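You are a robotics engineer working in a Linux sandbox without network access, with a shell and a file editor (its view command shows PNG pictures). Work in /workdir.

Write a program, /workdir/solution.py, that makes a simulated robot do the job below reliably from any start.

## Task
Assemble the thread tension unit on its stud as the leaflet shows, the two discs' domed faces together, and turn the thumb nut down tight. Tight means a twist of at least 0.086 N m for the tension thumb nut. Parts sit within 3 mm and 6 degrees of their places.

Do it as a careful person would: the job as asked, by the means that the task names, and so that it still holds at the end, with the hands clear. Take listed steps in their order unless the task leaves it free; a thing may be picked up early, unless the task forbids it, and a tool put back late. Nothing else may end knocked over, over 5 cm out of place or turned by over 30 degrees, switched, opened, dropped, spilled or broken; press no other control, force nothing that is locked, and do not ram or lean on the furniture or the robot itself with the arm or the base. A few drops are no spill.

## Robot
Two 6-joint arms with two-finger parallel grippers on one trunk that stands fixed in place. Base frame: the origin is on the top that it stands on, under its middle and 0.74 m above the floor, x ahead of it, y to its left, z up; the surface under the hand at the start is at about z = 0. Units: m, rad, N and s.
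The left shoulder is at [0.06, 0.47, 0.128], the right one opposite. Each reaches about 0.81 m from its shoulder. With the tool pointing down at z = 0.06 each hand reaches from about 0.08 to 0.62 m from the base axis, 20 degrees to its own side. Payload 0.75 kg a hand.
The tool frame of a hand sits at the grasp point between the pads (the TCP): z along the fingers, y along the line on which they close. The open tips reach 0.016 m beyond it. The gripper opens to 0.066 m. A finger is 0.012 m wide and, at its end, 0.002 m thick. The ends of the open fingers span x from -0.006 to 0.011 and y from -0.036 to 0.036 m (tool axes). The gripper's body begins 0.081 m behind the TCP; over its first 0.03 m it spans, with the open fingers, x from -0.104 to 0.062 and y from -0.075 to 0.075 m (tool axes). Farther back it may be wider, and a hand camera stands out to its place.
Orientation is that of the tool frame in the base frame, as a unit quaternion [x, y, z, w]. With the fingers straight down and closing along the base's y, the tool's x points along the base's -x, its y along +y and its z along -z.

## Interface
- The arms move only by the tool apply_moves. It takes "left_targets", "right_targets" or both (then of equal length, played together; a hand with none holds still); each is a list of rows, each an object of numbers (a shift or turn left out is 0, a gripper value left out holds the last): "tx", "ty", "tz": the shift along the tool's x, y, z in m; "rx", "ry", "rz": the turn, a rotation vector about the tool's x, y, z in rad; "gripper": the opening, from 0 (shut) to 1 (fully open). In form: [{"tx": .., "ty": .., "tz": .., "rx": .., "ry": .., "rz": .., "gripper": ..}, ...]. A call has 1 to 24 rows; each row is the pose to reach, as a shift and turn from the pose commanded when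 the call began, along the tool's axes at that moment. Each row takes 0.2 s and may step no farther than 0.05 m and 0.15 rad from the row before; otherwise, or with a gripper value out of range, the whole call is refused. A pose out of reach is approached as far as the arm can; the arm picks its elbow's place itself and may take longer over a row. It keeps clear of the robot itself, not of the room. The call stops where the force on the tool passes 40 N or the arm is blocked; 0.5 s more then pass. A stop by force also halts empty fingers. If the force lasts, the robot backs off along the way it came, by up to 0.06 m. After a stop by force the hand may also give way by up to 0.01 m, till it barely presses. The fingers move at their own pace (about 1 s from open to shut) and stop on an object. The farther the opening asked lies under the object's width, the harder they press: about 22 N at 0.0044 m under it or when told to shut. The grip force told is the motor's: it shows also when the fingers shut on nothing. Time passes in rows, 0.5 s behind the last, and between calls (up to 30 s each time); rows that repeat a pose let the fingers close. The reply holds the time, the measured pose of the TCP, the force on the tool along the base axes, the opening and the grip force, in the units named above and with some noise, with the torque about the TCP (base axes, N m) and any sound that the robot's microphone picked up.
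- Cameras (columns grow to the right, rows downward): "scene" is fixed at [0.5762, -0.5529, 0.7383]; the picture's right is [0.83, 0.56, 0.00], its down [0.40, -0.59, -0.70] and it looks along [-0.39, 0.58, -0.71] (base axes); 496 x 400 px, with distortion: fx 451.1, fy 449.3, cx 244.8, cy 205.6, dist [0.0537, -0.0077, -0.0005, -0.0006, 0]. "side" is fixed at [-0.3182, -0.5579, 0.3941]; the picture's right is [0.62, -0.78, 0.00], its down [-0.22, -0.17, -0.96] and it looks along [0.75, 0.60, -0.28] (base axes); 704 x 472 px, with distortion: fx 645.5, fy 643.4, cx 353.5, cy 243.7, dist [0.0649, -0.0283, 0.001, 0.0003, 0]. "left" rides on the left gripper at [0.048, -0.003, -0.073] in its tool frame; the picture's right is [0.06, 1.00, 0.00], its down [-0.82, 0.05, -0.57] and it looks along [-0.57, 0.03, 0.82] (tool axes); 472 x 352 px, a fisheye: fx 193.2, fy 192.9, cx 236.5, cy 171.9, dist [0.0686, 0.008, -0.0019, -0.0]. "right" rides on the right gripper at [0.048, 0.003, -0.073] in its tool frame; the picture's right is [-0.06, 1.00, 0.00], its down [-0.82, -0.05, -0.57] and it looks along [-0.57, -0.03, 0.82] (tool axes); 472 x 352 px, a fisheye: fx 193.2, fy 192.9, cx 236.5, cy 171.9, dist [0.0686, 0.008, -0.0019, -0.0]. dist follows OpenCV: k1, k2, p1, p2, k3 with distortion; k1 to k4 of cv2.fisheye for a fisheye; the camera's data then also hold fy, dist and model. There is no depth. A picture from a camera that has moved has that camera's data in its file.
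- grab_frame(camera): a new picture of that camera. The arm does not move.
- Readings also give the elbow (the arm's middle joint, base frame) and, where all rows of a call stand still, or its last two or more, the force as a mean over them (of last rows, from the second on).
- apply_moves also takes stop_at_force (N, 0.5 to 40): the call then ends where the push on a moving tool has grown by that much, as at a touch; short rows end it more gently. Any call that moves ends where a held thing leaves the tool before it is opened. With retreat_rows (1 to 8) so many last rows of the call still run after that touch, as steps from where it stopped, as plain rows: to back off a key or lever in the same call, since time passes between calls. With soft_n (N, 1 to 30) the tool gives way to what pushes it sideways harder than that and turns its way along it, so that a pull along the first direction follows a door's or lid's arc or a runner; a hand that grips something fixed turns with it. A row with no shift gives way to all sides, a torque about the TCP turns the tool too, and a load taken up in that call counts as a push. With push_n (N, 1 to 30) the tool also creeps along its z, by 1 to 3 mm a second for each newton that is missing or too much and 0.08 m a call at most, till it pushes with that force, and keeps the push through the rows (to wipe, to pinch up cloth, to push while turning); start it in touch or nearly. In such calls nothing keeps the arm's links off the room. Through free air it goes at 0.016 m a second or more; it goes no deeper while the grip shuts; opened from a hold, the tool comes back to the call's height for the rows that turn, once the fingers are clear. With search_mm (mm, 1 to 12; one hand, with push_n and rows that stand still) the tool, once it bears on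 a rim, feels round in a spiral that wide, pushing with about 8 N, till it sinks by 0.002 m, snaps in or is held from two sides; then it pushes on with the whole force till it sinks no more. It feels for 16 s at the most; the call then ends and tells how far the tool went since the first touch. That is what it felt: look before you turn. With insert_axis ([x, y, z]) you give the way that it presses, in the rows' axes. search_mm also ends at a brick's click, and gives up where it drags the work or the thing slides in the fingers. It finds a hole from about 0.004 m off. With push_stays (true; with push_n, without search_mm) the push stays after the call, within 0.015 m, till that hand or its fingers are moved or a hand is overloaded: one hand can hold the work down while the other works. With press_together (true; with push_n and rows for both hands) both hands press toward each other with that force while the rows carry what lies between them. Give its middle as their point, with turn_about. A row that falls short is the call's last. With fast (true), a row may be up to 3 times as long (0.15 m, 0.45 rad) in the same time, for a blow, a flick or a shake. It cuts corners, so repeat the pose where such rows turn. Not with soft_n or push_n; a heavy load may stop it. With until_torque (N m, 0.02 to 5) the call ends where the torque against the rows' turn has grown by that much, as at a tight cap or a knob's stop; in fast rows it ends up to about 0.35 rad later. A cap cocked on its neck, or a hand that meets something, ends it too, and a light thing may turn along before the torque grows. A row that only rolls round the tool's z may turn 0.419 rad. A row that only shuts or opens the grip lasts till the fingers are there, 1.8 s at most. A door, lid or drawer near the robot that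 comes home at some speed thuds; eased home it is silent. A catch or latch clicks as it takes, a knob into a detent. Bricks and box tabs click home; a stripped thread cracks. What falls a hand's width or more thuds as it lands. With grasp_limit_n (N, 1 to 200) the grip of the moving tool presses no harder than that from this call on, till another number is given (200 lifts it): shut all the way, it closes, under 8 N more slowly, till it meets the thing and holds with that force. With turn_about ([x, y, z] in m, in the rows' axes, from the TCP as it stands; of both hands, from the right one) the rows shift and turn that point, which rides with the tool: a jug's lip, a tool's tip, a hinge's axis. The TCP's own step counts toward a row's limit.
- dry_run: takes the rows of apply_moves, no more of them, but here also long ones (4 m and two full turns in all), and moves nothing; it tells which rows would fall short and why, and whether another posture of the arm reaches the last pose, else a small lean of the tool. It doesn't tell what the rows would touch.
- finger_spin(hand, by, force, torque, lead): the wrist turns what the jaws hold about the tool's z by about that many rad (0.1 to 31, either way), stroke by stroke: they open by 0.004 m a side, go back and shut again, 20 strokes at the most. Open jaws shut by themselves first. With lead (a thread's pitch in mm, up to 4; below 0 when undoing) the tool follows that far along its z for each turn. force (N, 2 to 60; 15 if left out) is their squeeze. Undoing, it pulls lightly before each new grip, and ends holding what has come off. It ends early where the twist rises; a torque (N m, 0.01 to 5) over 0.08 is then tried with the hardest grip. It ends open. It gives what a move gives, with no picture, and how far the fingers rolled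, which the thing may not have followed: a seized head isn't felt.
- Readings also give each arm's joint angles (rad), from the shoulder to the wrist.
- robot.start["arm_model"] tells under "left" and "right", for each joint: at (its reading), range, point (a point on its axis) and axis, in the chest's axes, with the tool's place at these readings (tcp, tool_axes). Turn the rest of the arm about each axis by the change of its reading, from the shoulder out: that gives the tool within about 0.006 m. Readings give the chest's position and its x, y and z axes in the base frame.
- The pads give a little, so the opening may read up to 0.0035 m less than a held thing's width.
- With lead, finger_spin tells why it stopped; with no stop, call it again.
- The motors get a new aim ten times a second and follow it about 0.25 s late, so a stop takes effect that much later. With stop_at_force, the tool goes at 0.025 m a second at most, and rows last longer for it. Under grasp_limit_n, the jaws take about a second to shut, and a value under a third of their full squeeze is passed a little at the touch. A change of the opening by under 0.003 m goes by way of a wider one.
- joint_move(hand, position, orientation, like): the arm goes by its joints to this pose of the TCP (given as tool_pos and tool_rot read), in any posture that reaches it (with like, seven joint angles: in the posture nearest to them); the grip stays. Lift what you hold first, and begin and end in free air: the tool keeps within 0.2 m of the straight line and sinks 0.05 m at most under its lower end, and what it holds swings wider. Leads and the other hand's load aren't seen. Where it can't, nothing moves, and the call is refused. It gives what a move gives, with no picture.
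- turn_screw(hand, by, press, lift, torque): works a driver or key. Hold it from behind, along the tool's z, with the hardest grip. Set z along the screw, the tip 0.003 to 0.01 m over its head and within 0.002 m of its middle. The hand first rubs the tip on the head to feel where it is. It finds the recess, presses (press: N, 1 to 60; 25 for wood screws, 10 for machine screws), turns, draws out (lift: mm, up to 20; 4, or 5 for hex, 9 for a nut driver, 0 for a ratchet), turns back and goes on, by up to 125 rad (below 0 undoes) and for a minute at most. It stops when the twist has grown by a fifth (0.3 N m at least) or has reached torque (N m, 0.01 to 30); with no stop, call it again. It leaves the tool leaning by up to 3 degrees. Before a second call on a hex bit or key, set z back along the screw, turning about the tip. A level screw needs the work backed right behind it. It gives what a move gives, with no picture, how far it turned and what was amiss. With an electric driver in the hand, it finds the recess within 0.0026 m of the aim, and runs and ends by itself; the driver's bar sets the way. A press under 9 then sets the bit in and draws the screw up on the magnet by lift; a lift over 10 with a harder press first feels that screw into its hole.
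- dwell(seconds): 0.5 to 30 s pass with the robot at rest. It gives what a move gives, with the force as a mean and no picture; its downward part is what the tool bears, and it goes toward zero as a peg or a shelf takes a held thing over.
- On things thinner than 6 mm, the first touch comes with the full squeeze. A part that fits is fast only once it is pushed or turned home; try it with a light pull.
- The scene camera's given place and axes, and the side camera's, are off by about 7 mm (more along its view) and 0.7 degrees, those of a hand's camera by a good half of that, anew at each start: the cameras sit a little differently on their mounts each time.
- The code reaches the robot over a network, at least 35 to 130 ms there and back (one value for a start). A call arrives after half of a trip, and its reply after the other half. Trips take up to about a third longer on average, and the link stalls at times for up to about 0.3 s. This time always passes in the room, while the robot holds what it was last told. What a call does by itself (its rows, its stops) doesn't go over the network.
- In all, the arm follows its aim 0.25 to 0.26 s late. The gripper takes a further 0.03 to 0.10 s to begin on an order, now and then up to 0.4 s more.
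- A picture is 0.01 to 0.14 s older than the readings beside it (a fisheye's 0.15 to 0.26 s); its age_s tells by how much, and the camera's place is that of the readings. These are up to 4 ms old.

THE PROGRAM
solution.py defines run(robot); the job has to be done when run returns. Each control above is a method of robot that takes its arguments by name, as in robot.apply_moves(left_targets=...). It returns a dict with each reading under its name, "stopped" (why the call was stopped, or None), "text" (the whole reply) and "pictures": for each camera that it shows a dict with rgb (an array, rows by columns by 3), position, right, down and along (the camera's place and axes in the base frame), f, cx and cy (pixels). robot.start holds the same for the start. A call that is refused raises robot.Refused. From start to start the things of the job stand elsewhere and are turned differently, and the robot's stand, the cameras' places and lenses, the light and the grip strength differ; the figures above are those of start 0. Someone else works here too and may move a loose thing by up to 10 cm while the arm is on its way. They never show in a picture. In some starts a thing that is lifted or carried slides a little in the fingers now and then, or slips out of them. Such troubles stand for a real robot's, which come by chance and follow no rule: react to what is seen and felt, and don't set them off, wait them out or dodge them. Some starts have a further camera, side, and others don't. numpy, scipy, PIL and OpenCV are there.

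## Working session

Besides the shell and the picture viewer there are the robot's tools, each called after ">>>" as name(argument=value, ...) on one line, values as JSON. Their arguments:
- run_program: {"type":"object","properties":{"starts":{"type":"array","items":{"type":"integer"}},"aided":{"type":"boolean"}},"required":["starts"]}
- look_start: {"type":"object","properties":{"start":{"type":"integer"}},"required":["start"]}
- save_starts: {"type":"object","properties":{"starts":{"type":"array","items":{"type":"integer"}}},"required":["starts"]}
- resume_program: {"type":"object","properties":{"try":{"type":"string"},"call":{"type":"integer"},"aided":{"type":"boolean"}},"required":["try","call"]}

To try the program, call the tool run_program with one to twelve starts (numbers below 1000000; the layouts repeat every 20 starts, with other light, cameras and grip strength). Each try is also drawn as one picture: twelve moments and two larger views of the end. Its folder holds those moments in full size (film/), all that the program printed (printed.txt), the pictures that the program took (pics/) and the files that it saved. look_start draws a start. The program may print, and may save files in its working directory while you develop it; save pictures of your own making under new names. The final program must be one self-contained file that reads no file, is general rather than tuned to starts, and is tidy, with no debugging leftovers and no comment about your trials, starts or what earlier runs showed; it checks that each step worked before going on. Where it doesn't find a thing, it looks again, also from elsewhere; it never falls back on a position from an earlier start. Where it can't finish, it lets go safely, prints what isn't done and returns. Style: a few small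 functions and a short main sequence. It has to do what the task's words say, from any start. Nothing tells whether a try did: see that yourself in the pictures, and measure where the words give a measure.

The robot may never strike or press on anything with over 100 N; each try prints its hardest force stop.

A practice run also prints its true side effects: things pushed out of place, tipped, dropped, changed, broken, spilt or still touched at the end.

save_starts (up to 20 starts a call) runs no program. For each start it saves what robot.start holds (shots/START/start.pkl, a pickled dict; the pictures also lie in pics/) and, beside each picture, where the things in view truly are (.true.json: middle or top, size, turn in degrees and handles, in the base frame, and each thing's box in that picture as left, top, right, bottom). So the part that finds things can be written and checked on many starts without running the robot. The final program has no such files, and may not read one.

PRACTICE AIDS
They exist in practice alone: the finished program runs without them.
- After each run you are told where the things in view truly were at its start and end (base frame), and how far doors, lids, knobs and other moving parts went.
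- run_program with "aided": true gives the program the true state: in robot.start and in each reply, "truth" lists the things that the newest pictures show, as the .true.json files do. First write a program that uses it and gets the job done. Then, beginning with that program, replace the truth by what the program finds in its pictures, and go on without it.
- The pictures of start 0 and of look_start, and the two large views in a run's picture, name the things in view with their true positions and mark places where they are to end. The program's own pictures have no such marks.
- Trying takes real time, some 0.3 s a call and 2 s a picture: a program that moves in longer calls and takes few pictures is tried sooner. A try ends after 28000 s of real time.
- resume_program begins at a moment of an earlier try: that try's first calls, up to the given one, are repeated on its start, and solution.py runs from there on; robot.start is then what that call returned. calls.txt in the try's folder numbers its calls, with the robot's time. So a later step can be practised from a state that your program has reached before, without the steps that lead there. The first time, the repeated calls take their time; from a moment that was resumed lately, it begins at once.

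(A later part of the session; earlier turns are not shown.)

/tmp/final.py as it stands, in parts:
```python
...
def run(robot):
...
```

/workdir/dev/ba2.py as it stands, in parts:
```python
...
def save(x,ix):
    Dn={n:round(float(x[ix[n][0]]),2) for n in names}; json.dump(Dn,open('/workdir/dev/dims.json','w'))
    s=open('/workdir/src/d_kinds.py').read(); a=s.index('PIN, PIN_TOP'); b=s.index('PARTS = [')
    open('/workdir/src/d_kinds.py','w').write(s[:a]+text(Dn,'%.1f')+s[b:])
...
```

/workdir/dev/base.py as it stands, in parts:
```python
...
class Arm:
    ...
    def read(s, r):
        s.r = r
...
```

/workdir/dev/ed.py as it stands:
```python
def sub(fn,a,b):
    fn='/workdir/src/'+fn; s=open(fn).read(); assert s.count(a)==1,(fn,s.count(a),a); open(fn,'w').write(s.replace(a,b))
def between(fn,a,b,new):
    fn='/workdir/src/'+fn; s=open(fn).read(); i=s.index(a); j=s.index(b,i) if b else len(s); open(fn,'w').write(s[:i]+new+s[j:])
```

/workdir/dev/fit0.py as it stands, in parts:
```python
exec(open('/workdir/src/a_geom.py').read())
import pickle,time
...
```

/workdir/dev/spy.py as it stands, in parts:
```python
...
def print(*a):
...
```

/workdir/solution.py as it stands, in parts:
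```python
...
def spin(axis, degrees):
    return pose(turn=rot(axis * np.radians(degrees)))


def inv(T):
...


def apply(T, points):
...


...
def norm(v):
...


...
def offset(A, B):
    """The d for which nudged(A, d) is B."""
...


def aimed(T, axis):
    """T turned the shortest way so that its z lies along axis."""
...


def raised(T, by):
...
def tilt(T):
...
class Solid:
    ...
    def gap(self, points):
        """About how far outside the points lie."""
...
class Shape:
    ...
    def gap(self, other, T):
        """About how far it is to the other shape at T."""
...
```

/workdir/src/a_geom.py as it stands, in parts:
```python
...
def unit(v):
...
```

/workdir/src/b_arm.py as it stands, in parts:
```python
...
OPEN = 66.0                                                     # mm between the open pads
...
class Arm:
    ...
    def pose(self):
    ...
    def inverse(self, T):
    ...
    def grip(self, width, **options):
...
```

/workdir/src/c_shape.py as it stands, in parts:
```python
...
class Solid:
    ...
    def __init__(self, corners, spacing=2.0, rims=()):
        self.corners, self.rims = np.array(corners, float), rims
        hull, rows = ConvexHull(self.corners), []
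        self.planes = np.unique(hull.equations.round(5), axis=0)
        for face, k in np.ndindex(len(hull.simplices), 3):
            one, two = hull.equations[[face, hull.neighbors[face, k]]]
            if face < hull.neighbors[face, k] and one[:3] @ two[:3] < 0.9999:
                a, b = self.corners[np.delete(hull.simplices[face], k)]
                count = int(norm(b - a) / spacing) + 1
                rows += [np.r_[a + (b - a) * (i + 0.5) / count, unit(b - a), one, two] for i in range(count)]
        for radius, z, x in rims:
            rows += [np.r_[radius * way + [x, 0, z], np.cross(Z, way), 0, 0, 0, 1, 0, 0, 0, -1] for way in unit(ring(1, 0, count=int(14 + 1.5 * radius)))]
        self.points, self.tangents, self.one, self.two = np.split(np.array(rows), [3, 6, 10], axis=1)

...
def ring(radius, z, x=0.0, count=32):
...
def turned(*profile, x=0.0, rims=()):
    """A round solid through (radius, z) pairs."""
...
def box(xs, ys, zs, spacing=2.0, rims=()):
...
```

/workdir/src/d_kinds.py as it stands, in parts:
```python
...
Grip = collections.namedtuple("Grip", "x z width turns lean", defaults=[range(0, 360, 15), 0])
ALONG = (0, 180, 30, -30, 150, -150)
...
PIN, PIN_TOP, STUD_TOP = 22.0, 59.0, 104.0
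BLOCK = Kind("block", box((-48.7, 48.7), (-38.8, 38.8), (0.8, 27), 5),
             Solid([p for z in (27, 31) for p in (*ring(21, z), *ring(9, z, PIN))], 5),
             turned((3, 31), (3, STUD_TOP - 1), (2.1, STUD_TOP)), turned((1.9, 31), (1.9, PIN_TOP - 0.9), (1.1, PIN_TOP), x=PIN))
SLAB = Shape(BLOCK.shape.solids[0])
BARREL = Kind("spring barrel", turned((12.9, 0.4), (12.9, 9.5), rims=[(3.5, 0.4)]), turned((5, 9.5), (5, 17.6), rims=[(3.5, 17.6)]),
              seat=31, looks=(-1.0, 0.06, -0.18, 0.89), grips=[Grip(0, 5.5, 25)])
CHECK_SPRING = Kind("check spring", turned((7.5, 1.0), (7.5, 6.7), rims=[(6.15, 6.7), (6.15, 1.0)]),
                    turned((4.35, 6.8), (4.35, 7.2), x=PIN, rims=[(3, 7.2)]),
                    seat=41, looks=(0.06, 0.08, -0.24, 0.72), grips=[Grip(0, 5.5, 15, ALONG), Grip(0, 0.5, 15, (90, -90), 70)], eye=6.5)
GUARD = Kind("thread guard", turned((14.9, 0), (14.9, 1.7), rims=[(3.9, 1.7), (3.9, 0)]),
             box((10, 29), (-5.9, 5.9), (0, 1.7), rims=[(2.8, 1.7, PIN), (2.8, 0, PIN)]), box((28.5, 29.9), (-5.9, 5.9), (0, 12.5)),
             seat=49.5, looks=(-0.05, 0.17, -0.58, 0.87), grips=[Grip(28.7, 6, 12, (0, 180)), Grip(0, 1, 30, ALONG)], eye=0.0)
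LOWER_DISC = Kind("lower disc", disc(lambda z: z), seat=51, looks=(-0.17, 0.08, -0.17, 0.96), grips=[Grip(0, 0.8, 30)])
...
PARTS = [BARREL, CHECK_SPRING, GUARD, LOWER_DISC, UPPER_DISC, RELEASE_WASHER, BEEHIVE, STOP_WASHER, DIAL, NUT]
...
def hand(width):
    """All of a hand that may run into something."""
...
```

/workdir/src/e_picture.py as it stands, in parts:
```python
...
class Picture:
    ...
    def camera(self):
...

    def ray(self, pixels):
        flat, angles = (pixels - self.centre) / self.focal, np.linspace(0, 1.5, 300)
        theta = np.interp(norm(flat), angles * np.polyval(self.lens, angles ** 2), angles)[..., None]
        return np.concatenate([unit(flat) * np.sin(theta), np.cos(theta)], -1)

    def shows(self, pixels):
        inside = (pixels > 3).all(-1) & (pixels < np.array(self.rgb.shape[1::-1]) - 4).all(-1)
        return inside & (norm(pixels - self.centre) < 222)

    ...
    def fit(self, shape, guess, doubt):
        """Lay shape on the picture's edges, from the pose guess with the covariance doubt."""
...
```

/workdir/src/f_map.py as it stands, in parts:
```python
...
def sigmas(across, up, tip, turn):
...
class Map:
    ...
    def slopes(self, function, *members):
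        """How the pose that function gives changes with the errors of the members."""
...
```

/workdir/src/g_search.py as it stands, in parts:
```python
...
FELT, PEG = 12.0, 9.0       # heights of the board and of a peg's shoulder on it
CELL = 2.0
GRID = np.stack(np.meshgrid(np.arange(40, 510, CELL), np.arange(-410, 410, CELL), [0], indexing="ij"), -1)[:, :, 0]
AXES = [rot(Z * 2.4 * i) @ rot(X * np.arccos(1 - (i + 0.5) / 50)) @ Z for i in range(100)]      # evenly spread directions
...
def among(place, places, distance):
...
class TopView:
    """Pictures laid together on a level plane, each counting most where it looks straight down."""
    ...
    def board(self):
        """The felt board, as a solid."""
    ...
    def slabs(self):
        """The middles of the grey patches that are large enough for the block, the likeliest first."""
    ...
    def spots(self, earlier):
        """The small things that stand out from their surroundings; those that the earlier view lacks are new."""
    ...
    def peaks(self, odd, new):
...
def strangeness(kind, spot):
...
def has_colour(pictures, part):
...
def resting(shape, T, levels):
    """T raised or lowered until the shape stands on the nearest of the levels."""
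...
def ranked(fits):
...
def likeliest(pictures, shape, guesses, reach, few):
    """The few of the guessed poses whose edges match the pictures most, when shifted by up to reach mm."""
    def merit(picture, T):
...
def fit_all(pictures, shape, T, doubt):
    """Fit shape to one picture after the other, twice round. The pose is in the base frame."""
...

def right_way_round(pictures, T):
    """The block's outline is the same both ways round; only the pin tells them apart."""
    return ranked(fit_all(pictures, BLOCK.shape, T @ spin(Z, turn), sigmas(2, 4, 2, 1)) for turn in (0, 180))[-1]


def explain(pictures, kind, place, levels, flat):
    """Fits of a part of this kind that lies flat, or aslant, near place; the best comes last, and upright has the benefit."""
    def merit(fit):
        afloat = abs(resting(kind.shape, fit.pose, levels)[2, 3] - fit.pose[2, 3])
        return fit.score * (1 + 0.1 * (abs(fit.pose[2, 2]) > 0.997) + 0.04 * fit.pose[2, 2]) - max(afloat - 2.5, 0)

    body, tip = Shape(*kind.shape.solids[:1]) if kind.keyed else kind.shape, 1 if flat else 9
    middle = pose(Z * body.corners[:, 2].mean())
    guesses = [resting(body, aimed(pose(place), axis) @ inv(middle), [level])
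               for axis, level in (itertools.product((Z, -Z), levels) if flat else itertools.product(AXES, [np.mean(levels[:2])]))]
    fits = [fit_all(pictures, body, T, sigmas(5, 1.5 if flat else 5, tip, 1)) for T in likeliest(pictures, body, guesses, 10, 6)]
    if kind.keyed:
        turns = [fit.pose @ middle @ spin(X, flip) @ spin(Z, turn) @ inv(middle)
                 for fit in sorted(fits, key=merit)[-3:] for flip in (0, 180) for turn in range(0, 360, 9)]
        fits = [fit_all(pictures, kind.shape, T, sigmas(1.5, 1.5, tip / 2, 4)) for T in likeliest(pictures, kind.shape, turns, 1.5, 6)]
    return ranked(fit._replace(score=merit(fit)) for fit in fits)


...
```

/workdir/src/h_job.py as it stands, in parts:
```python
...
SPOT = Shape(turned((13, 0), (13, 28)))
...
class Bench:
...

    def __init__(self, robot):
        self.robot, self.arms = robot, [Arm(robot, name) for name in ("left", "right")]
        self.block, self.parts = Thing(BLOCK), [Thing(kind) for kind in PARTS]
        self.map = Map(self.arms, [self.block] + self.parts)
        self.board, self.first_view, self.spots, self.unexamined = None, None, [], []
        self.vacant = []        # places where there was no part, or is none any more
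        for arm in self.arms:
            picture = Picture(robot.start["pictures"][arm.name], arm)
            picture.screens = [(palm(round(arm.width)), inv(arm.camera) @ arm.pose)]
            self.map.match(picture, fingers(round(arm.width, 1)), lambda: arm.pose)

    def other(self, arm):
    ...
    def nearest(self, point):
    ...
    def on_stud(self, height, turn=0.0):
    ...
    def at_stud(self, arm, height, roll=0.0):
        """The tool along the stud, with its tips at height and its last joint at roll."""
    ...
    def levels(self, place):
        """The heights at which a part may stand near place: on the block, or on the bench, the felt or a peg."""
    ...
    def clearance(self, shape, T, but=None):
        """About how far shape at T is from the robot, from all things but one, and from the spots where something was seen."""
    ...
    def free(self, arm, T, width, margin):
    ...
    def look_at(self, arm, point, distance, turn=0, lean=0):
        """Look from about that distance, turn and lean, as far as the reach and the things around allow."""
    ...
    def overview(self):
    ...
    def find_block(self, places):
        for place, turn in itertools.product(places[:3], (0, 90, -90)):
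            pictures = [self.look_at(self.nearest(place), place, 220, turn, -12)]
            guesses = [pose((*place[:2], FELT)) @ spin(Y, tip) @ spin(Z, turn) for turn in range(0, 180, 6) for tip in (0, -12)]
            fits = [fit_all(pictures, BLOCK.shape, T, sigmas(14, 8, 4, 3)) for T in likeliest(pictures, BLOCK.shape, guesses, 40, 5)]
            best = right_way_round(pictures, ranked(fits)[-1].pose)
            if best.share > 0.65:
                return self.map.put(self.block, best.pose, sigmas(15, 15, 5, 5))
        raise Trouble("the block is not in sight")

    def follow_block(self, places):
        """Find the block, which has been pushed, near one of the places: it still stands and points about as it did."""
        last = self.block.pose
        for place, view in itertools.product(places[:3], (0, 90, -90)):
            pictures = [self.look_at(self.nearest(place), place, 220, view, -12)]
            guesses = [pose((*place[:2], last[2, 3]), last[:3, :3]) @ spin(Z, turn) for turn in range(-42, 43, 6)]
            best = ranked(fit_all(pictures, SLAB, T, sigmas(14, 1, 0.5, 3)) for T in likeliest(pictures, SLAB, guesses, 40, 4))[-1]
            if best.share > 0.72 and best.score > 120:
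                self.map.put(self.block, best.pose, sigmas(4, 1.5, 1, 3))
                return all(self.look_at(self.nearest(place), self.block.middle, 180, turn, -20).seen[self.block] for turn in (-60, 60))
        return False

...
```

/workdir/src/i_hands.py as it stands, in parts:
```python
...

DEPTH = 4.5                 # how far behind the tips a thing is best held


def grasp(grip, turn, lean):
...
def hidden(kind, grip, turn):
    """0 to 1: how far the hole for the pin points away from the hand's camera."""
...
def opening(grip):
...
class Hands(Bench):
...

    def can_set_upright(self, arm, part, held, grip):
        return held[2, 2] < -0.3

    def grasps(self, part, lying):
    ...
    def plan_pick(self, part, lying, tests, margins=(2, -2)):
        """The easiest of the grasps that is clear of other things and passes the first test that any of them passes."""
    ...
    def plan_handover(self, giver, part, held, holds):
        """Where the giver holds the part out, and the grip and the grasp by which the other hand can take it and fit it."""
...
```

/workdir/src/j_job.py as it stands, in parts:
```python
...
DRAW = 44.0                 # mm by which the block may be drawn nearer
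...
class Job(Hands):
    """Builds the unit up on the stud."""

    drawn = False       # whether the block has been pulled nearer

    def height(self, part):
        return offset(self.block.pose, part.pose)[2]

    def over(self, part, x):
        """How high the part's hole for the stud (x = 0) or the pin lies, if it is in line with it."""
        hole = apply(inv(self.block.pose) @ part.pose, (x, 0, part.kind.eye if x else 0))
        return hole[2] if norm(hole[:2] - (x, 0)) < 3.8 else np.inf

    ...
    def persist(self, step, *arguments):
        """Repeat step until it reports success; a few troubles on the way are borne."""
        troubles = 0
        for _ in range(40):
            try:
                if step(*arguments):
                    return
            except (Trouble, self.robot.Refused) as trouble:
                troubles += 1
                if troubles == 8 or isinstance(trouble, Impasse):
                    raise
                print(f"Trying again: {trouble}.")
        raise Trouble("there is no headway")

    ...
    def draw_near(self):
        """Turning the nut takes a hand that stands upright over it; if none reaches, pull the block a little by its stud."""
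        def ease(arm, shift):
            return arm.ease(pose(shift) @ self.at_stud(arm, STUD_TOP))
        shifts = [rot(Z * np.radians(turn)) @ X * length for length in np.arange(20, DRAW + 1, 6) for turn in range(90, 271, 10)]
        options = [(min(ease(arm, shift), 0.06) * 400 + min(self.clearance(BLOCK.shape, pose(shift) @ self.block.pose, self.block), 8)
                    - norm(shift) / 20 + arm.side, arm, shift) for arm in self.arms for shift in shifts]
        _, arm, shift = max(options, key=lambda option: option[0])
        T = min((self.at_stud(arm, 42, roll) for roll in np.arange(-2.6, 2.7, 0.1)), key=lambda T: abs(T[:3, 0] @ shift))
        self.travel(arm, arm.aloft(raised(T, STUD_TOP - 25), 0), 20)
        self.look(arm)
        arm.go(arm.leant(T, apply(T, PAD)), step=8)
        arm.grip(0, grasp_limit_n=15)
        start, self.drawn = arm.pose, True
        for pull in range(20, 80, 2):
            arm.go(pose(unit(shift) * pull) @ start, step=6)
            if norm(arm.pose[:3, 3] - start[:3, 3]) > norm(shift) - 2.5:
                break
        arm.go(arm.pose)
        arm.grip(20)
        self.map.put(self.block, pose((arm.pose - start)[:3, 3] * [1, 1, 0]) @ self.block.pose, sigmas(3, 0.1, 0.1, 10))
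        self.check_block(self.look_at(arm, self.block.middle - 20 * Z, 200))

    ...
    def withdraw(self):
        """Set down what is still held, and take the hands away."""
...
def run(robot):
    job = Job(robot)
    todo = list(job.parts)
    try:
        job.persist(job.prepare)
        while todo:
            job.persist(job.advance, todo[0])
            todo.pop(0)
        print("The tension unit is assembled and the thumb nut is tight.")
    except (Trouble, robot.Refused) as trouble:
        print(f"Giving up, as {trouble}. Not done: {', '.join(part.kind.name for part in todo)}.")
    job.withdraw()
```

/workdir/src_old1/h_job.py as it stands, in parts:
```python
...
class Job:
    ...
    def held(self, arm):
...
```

```bash
cd /workdir && awk '{ if (length($0)>120) print FILENAME":"FNR": "length($0) }' src/*.py | wc -l; cat > /tmp/tidy.py <<'E'
exec(open('/workdir/dev/ed.py').read())
s=open('/workdir/src/a_geom.py').read()
open('/workdir/src/a_geom.py','w').write('''"""Assembles the thread tension unit on its stud and turns the thumb nut tight.

The hands' cameras find the block and the parts by laying their known shapes on the edges in the pictures. The same
fits correct the arms' readings. Each part is taken up, turned over if need be, threaded on and seen to be seated
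before the next one follows; run() at the end of the file is the main sequence.
"""
'''+s)
between('e_picture.py','    def ray(self','    def shows(','')
sub('c_shape.py','''            rows += [np.r_[radius * way + [x, 0, z], np.cross(Z, way), 0, 0, 0, 1, 0, 0, 0, -1] for way in unit(ring(1, 0, count=int(14 + 1.5 * radius)))]
''','''            spokes = unit(ring(1, 0, count=int(14 + 1.5 * radius)))
            rows += [np.r_[radius * spoke + [x, 0, z], np.cross(Z, spoke), 0, 0, 0, 1, 0, 0, 0, -1] for spoke in spokes]
''')
sub('d_kinds.py','''             turned((3, 31), (3, STUD_TOP - 1), (2.1, STUD_TOP)), turned((1.9, 31), (1.9, PIN_TOP - 0.9), (1.1, PIN_TOP), x=PIN))
''','''             turned((3, 31), (3, STUD_TOP - 1), (2.1, STUD_TOP)),
             turned((1.9, 31), (1.9, PIN_TOP - 0.9), (1.1, PIN_TOP), x=PIN))
''')
sub('d_kinds.py','''rims=[(3.5, 0.4)]), turned((5, 9.5)''','''rims=[(3.5, 0.4)]),
              turned((5, 9.5)''')
sub('d_kinds.py','''looks=(0.06, 0.08, -0.24, 0.72), grips=[Grip(0, 5.5, 15, ALONG), Grip(0, 0.5, 15, (90, -90), 70)], eye=6.5)''',
'''looks=(0.06, 0.08, -0.24, 0.72), eye=6.5,
                    grips=[Grip(0, 5.5, 15, ALONG), Grip(0, 0.5, 15, (90, -90), 70)])''')
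sub('d_kinds.py','''(2.8, 0, PIN)]), box((28.5, 29.9)''','''(2.8, 0, PIN)]),
             box((28.5, 29.9)''')
sub('d_kinds.py','''looks=(-0.05, 0.17, -0.58, 0.87), grips=[Grip(28.7, 6, 12, (0, 180)), Grip(0, 1, 30, ALONG)], eye=0.0)''',
'''looks=(-0.05, 0.17, -0.58, 0.87), eye=0.0,
             grips=[Grip(28.7, 6, 12, (0, 180)), Grip(0, 1, 30, ALONG)])''')
E
python3 /tmp/tidy.py; awk '{ if (length($0)>124) print FILENAME":"FNR": "$0 }' src/*.py
```

```text
70
src/b_arm.py:197:         """Roll by nearly half a turn about the middle of the fingertips; the wrist makes the small circle that this takes."""
src/d_kinds.py:3: # A place to hold a thing by, the ways round in which the fingers can take it there, and how far they must lean from its top.
src/e_picture.py:70:         inner, outer = (np.sqrt(self.rgb[band > 0] + 10) for band in (mask - cv2.erode(mask, brush), cv2.dilate(mask, brush) - mask))
src/f_map.py:115:         noise = np.diag(np.repeat([0.1, flaw], 3) ** 2 + (self.slack * sigmas(1, 1, 1, 1)) ** 2) + np.outer(depth, depth) * flaw ** 2
src/g_search.py:14:     return cv2.morphologyEx(image.astype(np.float32), cv2.MORPH_OPEN, cv2.getStructuringElement(cv2.MORPH_ELLIPSE, (size, size)))
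src/g_search.py:34:             layers.append(np.dstack([tints, odd, odd * 0 + 1]) * (shown * unit(camera[:3, 3] - self.points)[..., 2] ** 10)[..., None])
src/g_search.py:52:         patches.sort(key=lambda patch: abs(np.log(len(patch) * CELL ** 2 / 8500)) + norm(patch.mean(0) - GRID.mean((0, 1))) / 200)
src/g_search.py:58:         return new + [spot for spot in self.peaks(self.odd, False) if not among(spot.place, [other.place for other in new], 12)]
src/g_search.py:124:     """Fits of a part of this kind that lies flat, or aslant, near place; the best comes last, and upright has the benefit."""
src/g_search.py:132:                for axis, level in (itertools.product((Z, -Z), levels) if flat else itertools.product(AXES, [np.mean(levels[:2])]))]
src/g_search.py:133:     fits = [fit_all(pictures, body, T, sigmas(5, 1.5 if flat else 5, tip, 1)) for T in likeliest(pictures, body, guesses, 10, 6)]
src/g_search.py:137:         fits = [fit_all(pictures, kind.shape, T, sigmas(1.5, 1.5, tip / 2, 4)) for T in likeliest(pictures, kind.shape, turns, 1.5, 6)]
src/h_job.py:63:         """The height of the surface under each of the points; what stands beside or behind the board is taken to be tall."""
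src/h_job.py:83:         """About how far shape at T is from the robot, from all things but one, and from the spots where something was seen."""
src/h_job.py:154:             guesses = [pose((*place[:2], FELT)) @ spin(Y, tip) @ spin(Z, turn) for turn in range(0, 180, 6) for tip in (0, -12)]
src/h_job.py:155:             fits = [fit_all(pictures, BLOCK.shape, T, sigmas(14, 8, 4, 3)) for T in likeliest(pictures, BLOCK.shape, guesses, 40, 5)]
src/h_job.py:167:             best = ranked(fit_all(pictures, SLAB, T, sigmas(14, 1, 0.5, 3)) for T in likeliest(pictures, SLAB, guesses, 40, 4))[-1]
src/h_job.py:170:                 return all(self.look_at(self.nearest(place), self.block.middle, 180, turn, -20).seen[self.block] for turn in (-60, 60))
src/h_job.py:178:                 found = self.follow_block([self.block.middle]) or self.follow_block(TopView(self.overview(), FELT + 27).slabs())
src/h_job.py:182:         """Views of the block from several postures tell the errors of the arms' readings; they are trusted more each time round."""
src/h_job.py:183:         first, views = self.nearest(self.block.middle), ((230, 0, 0), (200, 75, -12), (200, -75, -12), (190, 0, -35), (180, 0, 12))
src/h_job.py:185:         pictures = [self.look_at(arm, self.block.middle - 20 * Z, *view) for arm in (first, self.other(first)) for view in views]
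src/h_job.py:196:         if any(sum(bool(picture.seen.get(self.block)) for picture in pictures if picture.arm is arm) < 3 for arm in self.arms):
src/h_job.py:200:         """Look at a spot from three sides, and note the part that lies there: the wanted one, or one of the spot's colour."""
src/h_job.py:206:         loose = sorted((part for part in self.parts if not part.holder), key=lambda part: (part is not wanted, strangeness(part.kind, spot)))
src/h_job.py:223:         """The spots that have the colour of this kind; after each further survey less likely ones too, and once the block's top."""
src/i_hands.py:54:                 cost = abs(arm.inverse(top)[5]) + 2 * abs(seat[:3, 1] @ self.block.pose[:3, 0]) + tilt(inv(self.block.pose) @ top @ held)
src/i_hands.py:90:                 if alike not in failed and all(self.clearance(hand(opening(grip)), T @ pose(-back * Z), part) > margin for back in (0, 30)):
src/i_hands.py:97:         """Take the part up: if possible so that the same hand can fit it, else so that it can be set down or handed over."""
src/i_hands.py:173:             fits = [fit(T, sigmas(0.8, 2.5, 3, 3)) for T in [part.pose] + likeliest([picture], part.kind.shape, guesses, 5, 6)]
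src/i_hands.py:184:         poses = [aimed(pose((290, 0, 230)), axis) @ spin(Z, turn) for axis in AXES if axis[1] * giver.side < -0.2 for turn in range(0, 360, 30)]
src/i_hands.py:193:             gap = min(hand(holds.width).gap(hand(width), T) for width in (grip.width, opening(grip))) if T[2, 2] < 0.5 else 0
src/i_hands.py:195:                 options.append((abs(lean) / 10 - min(gap, 6) - inv(T)[0, 2] + 3 * hidden(part.kind, grip, turn), grip, relative))
src/i_hands.py:200:                     return min(giver.ease(T), taker.ease(taking), taker.ease(taking @ pose(-110 * Z)) + 0.1, -taking[1, 2] * taker.side)
src/i_hands.py:220:         """Set the part on a free place of the felt: upright if that can be, and so that a hand can take and fit it from there."""
src/i_hands.py:224:         places = (place for place in places if self.board.gap(place) < -20 and self.clearance(SPOT, pose(place + FELT * Z)) > 35)
src/i_hands.py:227:             T = raised(T, 1 + FELT - min(apply(T @ held, shape.corners)[:, 2].min(), apply(T, hand(OPEN).corners)[:, 2].min()))
src/i_hands.py:229:             if self.free(arm, T, opening(part.grip), 0.5) and (for_good or lying[2, 2] < 0 or self.plan_pick(part, lying, [self.can_fit], [2])):
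src/j_job.py:24:         """Centre the part over goal by the wrist, lower it to depth under goal by the shoulder, and wiggle it if it stays up."""
src/j_job.py:100:         best = ranked(fit_all(pictures, kind.shape, T, sigmas(1, 1.5, 5, 4)) for T in likeliest(pictures, kind.shape, guesses, 1, 4))[-1]
src/j_job.py:101:         astray = np.abs(offset(self.on_stud(kind.seat), best.pose) / [4, 4, 4, 0.2, 0.2, 0.17 if kind.keyed else 9]).max() > 1
src/j_job.py:104:             if has_colour(pictures, part) if kind is LOWER_DISC else seat.share > 0.45:     # the guard has the disc's outline
src/j_job.py:129:         """Fit the held part if this hand can; if not, set it down to take it anew, or turn it over by way of the other hand."""
src/j_job.py:134:         elif not self.can_set_upright(arm, part, held, part.grip) and (plan := self.plan_handover(arm, part, held, part.grip)):
src/j_job.py:164:         """Turning the nut takes a hand that stands upright over it; if none reaches, pull the block a little by its stud."""
src/j_job.py:167:         shifts = [rot(Z * np.radians(turn)) @ X * length for length in np.arange(20, DRAW + 1, 6) for turn in range(90, 271, 10)]
src/j_job.py:168:         options = [(min(ease(arm, shift), 0.06) * 400 + min(self.clearance(BLOCK.shape, pose(shift) @ self.block.pose, self.block), 8)
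src/j_job.py:222:         """Run the nut down until it resists, then turn it on until it has stood the twist four times, or twice with some to spare."""
src/j_job.py:241:         steps = [functools.partial(self.put_down, part.holder, part, True) for part in self.parts if part.holder in self.arms]
```

```bash
cd /workdir && cat > /tmp/tidy.py <<'E'
exec(open('/workdir/dev/ed.py').read())
sub('b_arm.py','Roll by nearly half a turn about the middle of the fingertips; the wrist makes the small circle that this takes.','Roll by nearly half a turn about the middle of the fingertips, for which the wrist makes a small circle.')
sub('d_kinds.py','# A place to hold a thing by, the ways round in which the fingers can take it there, and how far they must lean from its top.','# A place to hold a thing by, the ways round in which the fingers can take it, and how far they must lean for that.')
sub('e_picture.py','''        inner, outer = (np.sqrt(self.rgb[band > 0] + 10) for band in (mask - cv2.erode(mask, brush), cv2.dilate(mask, brush) - mask))
''','''        bands = mask - cv2.erode(mask, brush), cv2.dilate(mask, brush) - mask
        inner, outer = (np.sqrt(self.rgb[band > 0] + 10) for band in bands)
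''')
sub('f_map.py','''        noise = np.diag(np.repeat([0.1, flaw], 3) ** 2 + (self.slack * sigmas(1, 1, 1, 1)) ** 2) + np.outer(depth, depth) * flaw ** 2
        doubt = slopes @ self.cov @ slopes.T + noise
''','''        noise = np.diag(np.repeat([0.1, flaw], 3) ** 2 + (self.slack * sigmas(1, 1, 1, 1)) ** 2)
        doubt = slopes @ self.cov @ slopes.T + noise + np.outer(depth, depth) * flaw ** 2
''')
sub('g_search.py','''    return cv2.morphologyEx(image.astype(np.float32), cv2.MORPH_OPEN, cv2.getStructuringElement(cv2.MORPH_ELLIPSE, (size, size)))
''','''    brush = cv2.getStructuringElement(cv2.MORPH_ELLIPSE, (size, size))
    return cv2.morphologyEx(image.astype(np.float32), cv2.MORPH_OPEN, brush)
''')
sub('g_search.py','''            layers.append(np.dstack([tints, odd, odd * 0 + 1]) * (shown * unit(camera[:3, 3] - self.points)[..., 2] ** 10)[..., None])
''','''            weight = shown * unit(camera[:3, 3] - self.points)[..., 2] ** 10
            layers.append(np.dstack([tints, odd, np.ones_like(odd)]) * weight[..., None])
''')
sub('g_search.py','''        patches.sort(key=lambda patch: abs(np.log(len(patch) * CELL ** 2 / 8500)) + norm(patch.mean(0) - GRID.mean((0, 1))) / 200)
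''','''        middle = GRID.mean((0, 1))
        patches.sort(key=lambda patch: abs(np.log(len(patch) * CELL ** 2 / 8500)) + norm(patch.mean(0) - middle) / 200)
''')
sub('g_search.py','''        return new + [spot for spot in self.peaks(self.odd, False) if not among(spot.place, [other.place for other in new], 12)]
''','''        places = [spot.place for spot in new]
        return new + [spot for spot in self.peaks(self.odd, False) if not among(spot.place, places, 12)]
''')
sub('g_search.py','''def right_way_round(''','''def fit_likeliest(pictures, shape, guesses, reach, few, doubt):
    return ranked(fit_all(pictures, shape, T, doubt) for T in likeliest(pictures, shape, guesses, reach, few))


def right_way_round(''')
sub('g_search.py','Fits of a part of this kind that lies flat, or aslant, near place; the best comes last, and upright has the benefit.','Fits of a part that lies flat, or aslant, near place; the best comes last, and upright has the benefit.')
sub('g_search.py','''    guesses = [resting(body, aimed(pose(place), axis) @ inv(middle), [level])
               for axis, level in (itertools.product((Z, -Z), levels) if flat else itertools.product(AXES, [np.mean(levels[:2])]))]
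    fits = [fit_all(pictures, body, T, sigmas(5, 1.5 if flat else 5, tip, 1)) for T in likeliest(pictures, body, guesses, 10, 6)]
''','''    stands = itertools.product((Z, -Z), levels) if flat else itertools.product(AXES, [np.mean(levels[:2])])
    guesses = [resting(body, aimed(pose(place), axis) @ inv(middle), [level]) for axis, level in stands]
    fits = fit_likeliest(pictures, body, guesses, 10, 6, sigmas(5, 1.5 if flat else 5, tip, 1))
''')
sub('g_search.py','''        fits = [fit_all(pictures, kind.shape, T, sigmas(1.5, 1.5, tip / 2, 4)) for T in likeliest(pictures, kind.shape, turns, 1.5, 6)]
''','''        fits = fit_likeliest(pictures, kind.shape, turns, 1.5, 6, sigmas(1.5, 1.5, tip / 2, 4))
''')
sub('h_job.py','The height of the surface under each of the points; what stands beside or behind the board is taken to be tall.','The height of the surface under each point; what stands beside or behind the board is taken to be tall.')
sub('h_job.py','About how far shape at T is from the robot, from all things but one, and from the spots where something was seen.','About how far shape at T is from the robot, from all things but one, and from the unexplained spots.')
sub('h_job.py','''        for place, turn in itertools.product(places[:3], (0, 90, -90)):
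            pictures = [self.look_at(self.nearest(place), place, 220, turn, -12)]
            guesses = [pose((*place[:2], FELT)) @ spin(Y, tip) @ spin(Z, turn) for turn in range(0, 180, 6) for tip in (0, -12)]
            fits = [fit_all(pictures, BLOCK.shape, T, sigmas(14, 8, 4, 3)) for T in likeliest(pictures, BLOCK.shape, guesses, 40, 5)]
            best = right_way_round(pictures, ranked(fits)[-1].pose)
''','''        for place, view in itertools.product(places[:3], (0, 90, -90)):
            pictures = [self.look_at(self.nearest(place), place, 220, view, -12)]
            guesses = [pose((*place[:2], FELT)) @ spin(Y, tip) @ spin(Z, turn)
                       for turn in range(0, 180, 6) for tip in (0, -12)]
            fits = fit_likeliest(pictures, BLOCK.shape, guesses, 40, 5, sigmas(14, 8, 4, 3))
            best = right_way_round(pictures, fits[-1].pose)
''')
sub('h_job.py','''            best = ranked(fit_all(pictures, SLAB, T, sigmas(14, 1, 0.5, 3)) for T in likeliest(pictures, SLAB, guesses, 40, 4))[-1]
''','''            best = fit_likeliest(pictures, SLAB, guesses, 40, 4, sigmas(14, 1, 0.5, 3))[-1]
''')
sub('h_job.py','''                return all(self.look_at(self.nearest(place), self.block.middle, 180, turn, -20).seen[self.block] for turn in (-60, 60))
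''','''                pictures = (self.look_at(self.nearest(place), self.block.middle, 180, turn, -20) for turn in (-60, 60))
                return all(picture.seen.get(self.block) for picture in pictures)
''')
sub('h_job.py','''                found = self.follow_block([self.block.middle]) or self.follow_block(TopView(self.overview(), FELT + 27).slabs())
''','''                found = self.follow_block([self.block.middle])
                found = found or self.follow_block(TopView(self.overview(), FELT + 27).slabs())
''')
sub('h_job.py','''Views of the block from several postures tell the errors of the arms' readings; they are trusted more each time round."""
        first, views = self.nearest(self.block.middle), ((230, 0, 0), (200, 75, -12), (200, -75, -12), (190, 0, -35), (180, 0, 12))
        self.map.slack = 3
        pictures = [self.look_at(arm, self.block.middle - 20 * Z, *view) for arm in (first, self.other(first)) for view in views]
''','''Views of the block from several postures tell the errors of the arms; they are trusted more each time round."""
        views = (230, 0, 0), (200, 75, -12), (200, -75, -12), (190, 0, -35), (180, 0, 12)
        first, self.map.slack = self.nearest(self.block.middle), 3
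        pictures = [self.look_at(arm, self.block.middle - 20 * Z, *view)
                    for arm in (first, self.other(first)) for view in views]
''')
sub('h_job.py','''        if any(sum(bool(picture.seen.get(self.block)) for picture in pictures if picture.arm is arm) < 3 for arm in self.arms):
''','''        sightings = [picture.arm for picture in pictures if picture.seen.get(self.block)]
        if min(map(sightings.count, self.arms)) < 3:
''')
sub('h_job.py','Look at a spot from three sides, and note the part that lies there: the wanted one, or one of the spot\'s colour.','Look at a spot from three sides, and note the part that lies there: the wanted one, or one of its colour.')
sub('h_job.py','''        loose = sorted((part for part in self.parts if not part.holder), key=lambda part: (part is not wanted, strangeness(part.kind, spot)))
''','''        loose = [part for part in self.parts if not part.holder]
        loose.sort(key=lambda part: (part is not wanted, strangeness(part.kind, spot)))
''')
sub('h_job.py','The spots that have the colour of this kind; after each further survey less likely ones too, and once the block\'s top.','The spots with the colour of this kind; after further surveys less likely ones too, and the block\'s top.')
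sub('i_hands.py','''                cost = abs(arm.inverse(top)[5]) + 2 * abs(seat[:3, 1] @ self.block.pose[:3, 0]) + tilt(inv(self.block.pose) @ top @ held)
                options.append((cost, turn))
''','''                cost = abs(arm.inverse(top)[5]) + 2 * abs(seat[:3, 1] @ self.block.pose[:3, 0])
                options.append((cost + tilt(inv(self.block.pose) @ top @ held), turn))
''')
sub('i_hands.py','''                if alike not in failed and all(self.clearance(hand(opening(grip)), T @ pose(-back * Z), part) > margin for back in (0, 30)):
''','''                gaps = (self.clearance(hand(opening(grip)), T @ pose(-back * Z), part) for back in (0, 30))
                if alike not in failed and all(gap > margin for gap in gaps):
''')
sub('i_hands.py','Take the part up: if possible so that the same hand can fit it, else so that it can be set down or handed over.','Take the part up: if possible so that the same hand can fit it, else to be set down or handed over.')
sub('i_hands.py','''            fits = [fit(T, sigmas(0.8, 2.5, 3, 3)) for T in [part.pose] + likeliest([picture], part.kind.shape, guesses, 5, 6)]
''','''            guesses = [part.pose] + likeliest([picture], part.kind.shape, guesses, 5, 6)
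            fits = [fit(T, sigmas(0.8, 2.5, 3, 3)) for T in guesses]
''')
sub('i_hands.py','''        poses = [aimed(pose((290, 0, 230)), axis) @ spin(Z, turn) for axis in AXES if axis[1] * giver.side < -0.2 for turn in range(0, 360, 30)]
''','''        poses = [aimed(pose((290, 0, 230)), axis) @ spin(Z, turn)
                 for axis in AXES if axis[1] * giver.side < -0.2 for turn in range(0, 360, 30)]
''')
sub('i_hands.py','''            gap = min(hand(holds.width).gap(hand(width), T) for width in (grip.width, opening(grip))) if T[2, 2] < 0.5 else 0
            if gap > 1.4:
                options.append((abs(lean) / 10 - min(gap, 6) - inv(T)[0, 2] + 3 * hidden(part.kind, grip, turn), grip, relative))
''','''            gaps = (hand(holds.width).gap(hand(width), T) for width in (grip.width, opening(grip)))
            if T[2, 2] < 0.5 and (gap := min(gaps)) > 1.4:
                cost = abs(lean) / 10 - min(gap, 6) - inv(T)[0, 2] + 3 * hidden(part.kind, grip, turn)
                options.append((cost, grip, relative))
''')
sub('i_hands.py','''                    return min(giver.ease(T), taker.ease(taking), taker.ease(taking @ pose(-110 * Z)) + 0.1, -taking[1, 2] * taker.side)
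''','''                    return min(giver.ease(T), taker.ease(taking), taker.ease(taking @ pose(-110 * Z)) + 0.1,
                               -taking[1, 2] * taker.side)
''')
sub('i_hands.py','Set the part on a free place of the felt: upright if that can be, and so that a hand can take and fit it from there.','Set the part on a free place of the felt: upright if that can be, and where a hand can take and fit it.')
sub('i_hands.py','''        places = (place for place in places if self.board.gap(place) < -20 and self.clearance(SPOT, pose(place + FELT * Z)) > 35)
''','''        places = (place for place in places
                  if self.board.gap(place) < -20 and self.clearance(SPOT, pose(place + FELT * Z)) > 35)
''')
sub('i_hands.py','''            T = raised(T, 1 + FELT - min(apply(T @ held, shape.corners)[:, 2].min(), apply(T, hand(OPEN).corners)[:, 2].min()))
''','''            T = raised(T, 1 + FELT - apply(T, np.r_[apply(held, shape.corners), hand(OPEN).corners])[:, 2].min())
''')
sub('i_hands.py','''            if self.free(arm, T, opening(part.grip), 0.5) and (for_good or lying[2, 2] < 0 or self.plan_pick(part, lying, [self.can_fit], [2])):
''','''            if not self.free(arm, T, opening(part.grip), 0.5):
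                continue
            if for_good or lying[2, 2] < 0 or self.plan_pick(part, lying, [self.can_fit], [2]):
''')
sub('j_job.py','Centre the part over goal by the wrist, lower it to depth under goal by the shoulder, and wiggle it if it stays up.','Centre the part over goal by the wrist, lower it by the shoulder, and wiggle it if it stays up.')
sub('j_job.py','''        best = ranked(fit_all(pictures, kind.shape, T, sigmas(1, 1.5, 5, 4)) for T in likeliest(pictures, kind.shape, guesses, 1, 4))[-1]
        astray = np.abs(offset(self.on_stud(kind.seat), best.pose) / [4, 4, 4, 0.2, 0.2, 0.17 if kind.keyed else 9]).max() > 1
''','''        best = fit_likeliest(pictures, kind.shape, guesses, 1, 4, sigmas(1, 1.5, 5, 4))[-1]
        limits = [4, 4, 4, 0.2, 0.2, 0.17 if kind.keyed else np.inf]
        astray = any(np.abs(offset(self.on_stud(kind.seat), best.pose)) > limits)
''')
sub('j_job.py','''            if has_colour(pictures, part) if kind is LOWER_DISC else seat.share > 0.45:     # the guard has the disc's outline
''','''            # The lower disc has the outline of the guard under it, so only its colour tells that it is there.
            if has_colour(pictures, part) if kind is LOWER_DISC else seat.share > 0.45:
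''')
sub('j_job.py','Fit the held part if this hand can; if not, set it down to take it anew, or turn it over by way of the other hand.','Fit the held part if this hand can; if not, set it down to take it anew, or pass it to the other hand.')
sub('j_job.py','''        elif not self.can_set_upright(arm, part, held, part.grip) and (plan := self.plan_handover(arm, part, held, part.grip)):
''','''        elif held[2, 2] >= TOP_UP and (plan := self.plan_handover(arm, part, held, part.grip)):
''')
sub('i_hands.py','''    def can_set_upright(self, arm, part, held, grip):
        return held[2, 2] < -0.3
''','''    def can_set_upright(self, _arm, _part, held, _grip):
        return held[2, 2] < TOP_UP
''')
sub('i_hands.py','''is best held
''','''is best held
TOP_UP = -0.3               # a part whose z has less than this along the fingers can be set down upright
''')
sub('j_job.py','Turning the nut takes a hand that stands upright over it; if none reaches, pull the block a little by its stud.','Turning the nut takes a hand that stands upright over it; if none reaches, pull the block by its stud.')
between('j_job.py','        def ease(arm, shift):','        T = min((self.at_stud(arm, 42','''        def merit(option):
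            arm, shift = option
            ease = arm.ease(pose(shift) @ self.at_stud(arm, STUD_TOP))
            room = self.clearance(BLOCK.shape, pose(shift) @ self.block.pose, self.block)
            return 400 * min(ease, 0.06) + min(room, 8) - norm(shift) / 20 + arm.side

        shifts = [apply(spin(Z, turn), X * length) for length in np.arange(20, DRAW + 1, 6) for turn in range(90, 271, 10)]
        arm, shift = max(itertools.product(self.arms, shifts), key=merit)
''')
sub('j_job.py','Run the nut down until it resists, then turn it on until it has stood the twist four times, or twice with some to spare.','Run the nut down, then turn it on until it has stood the twist four times, or twice with some to spare.')
sub('j_job.py','''        steps = [functools.partial(self.put_down, part.holder, part, True) for part in self.parts if part.holder in self.arms]
''','''        held = [part for part in self.parts if part.holder in self.arms]
        steps = [functools.partial(self.put_down, part.holder, part, for_good=True) for part in held]
''')
sub('j_job.py','''            except (Trouble, self.robot.Refused) as trouble:
                troubles += 1''','''            except self.setbacks as trouble:
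                troubles += 1''')
sub('j_job.py','''            except (Trouble, self.robot.Refused) as trouble:
                print(f"While''','''            except self.setbacks as trouble:
                print(f"While''')
sub('j_job.py','''    drawn = False       # whether the block has been pulled nearer
''','''    def __init__(self, robot):
        super().__init__(robot)
        self.setbacks = Trouble, robot.Refused, np.linalg.LinAlgError
        self.drawn = False      # whether the block has been pulled nearer
''')
sub('j_job.py','''    except (Trouble, robot.Refused) as trouble:
        print(f"Giving up, as {trouble}. Not done: {', '.join(part.kind.name for part in todo)}.")
    job.withdraw()
''','''    except job.setbacks as trouble:
        print(f"Giving up, as {trouble}. Not done: {', '.join(part.kind.name for part in todo)}.")
    finally:
        job.withdraw()
''')
E
python3 /tmp/tidy.py; awk '{ if (length($0)>124) print FILENAME":"FNR": "$0 }' src/*.py; cat src/[a-y]*.py > solution.py; python3 -m py_compile solution.py; wc solution.py; grep -n "def put_down" -A3 dev/spy.py; python3 -c "
import solution as s
print(s.PARTS[0].name)"
```

```text
 1666 10378 84697 solution.py
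spring barrel
```

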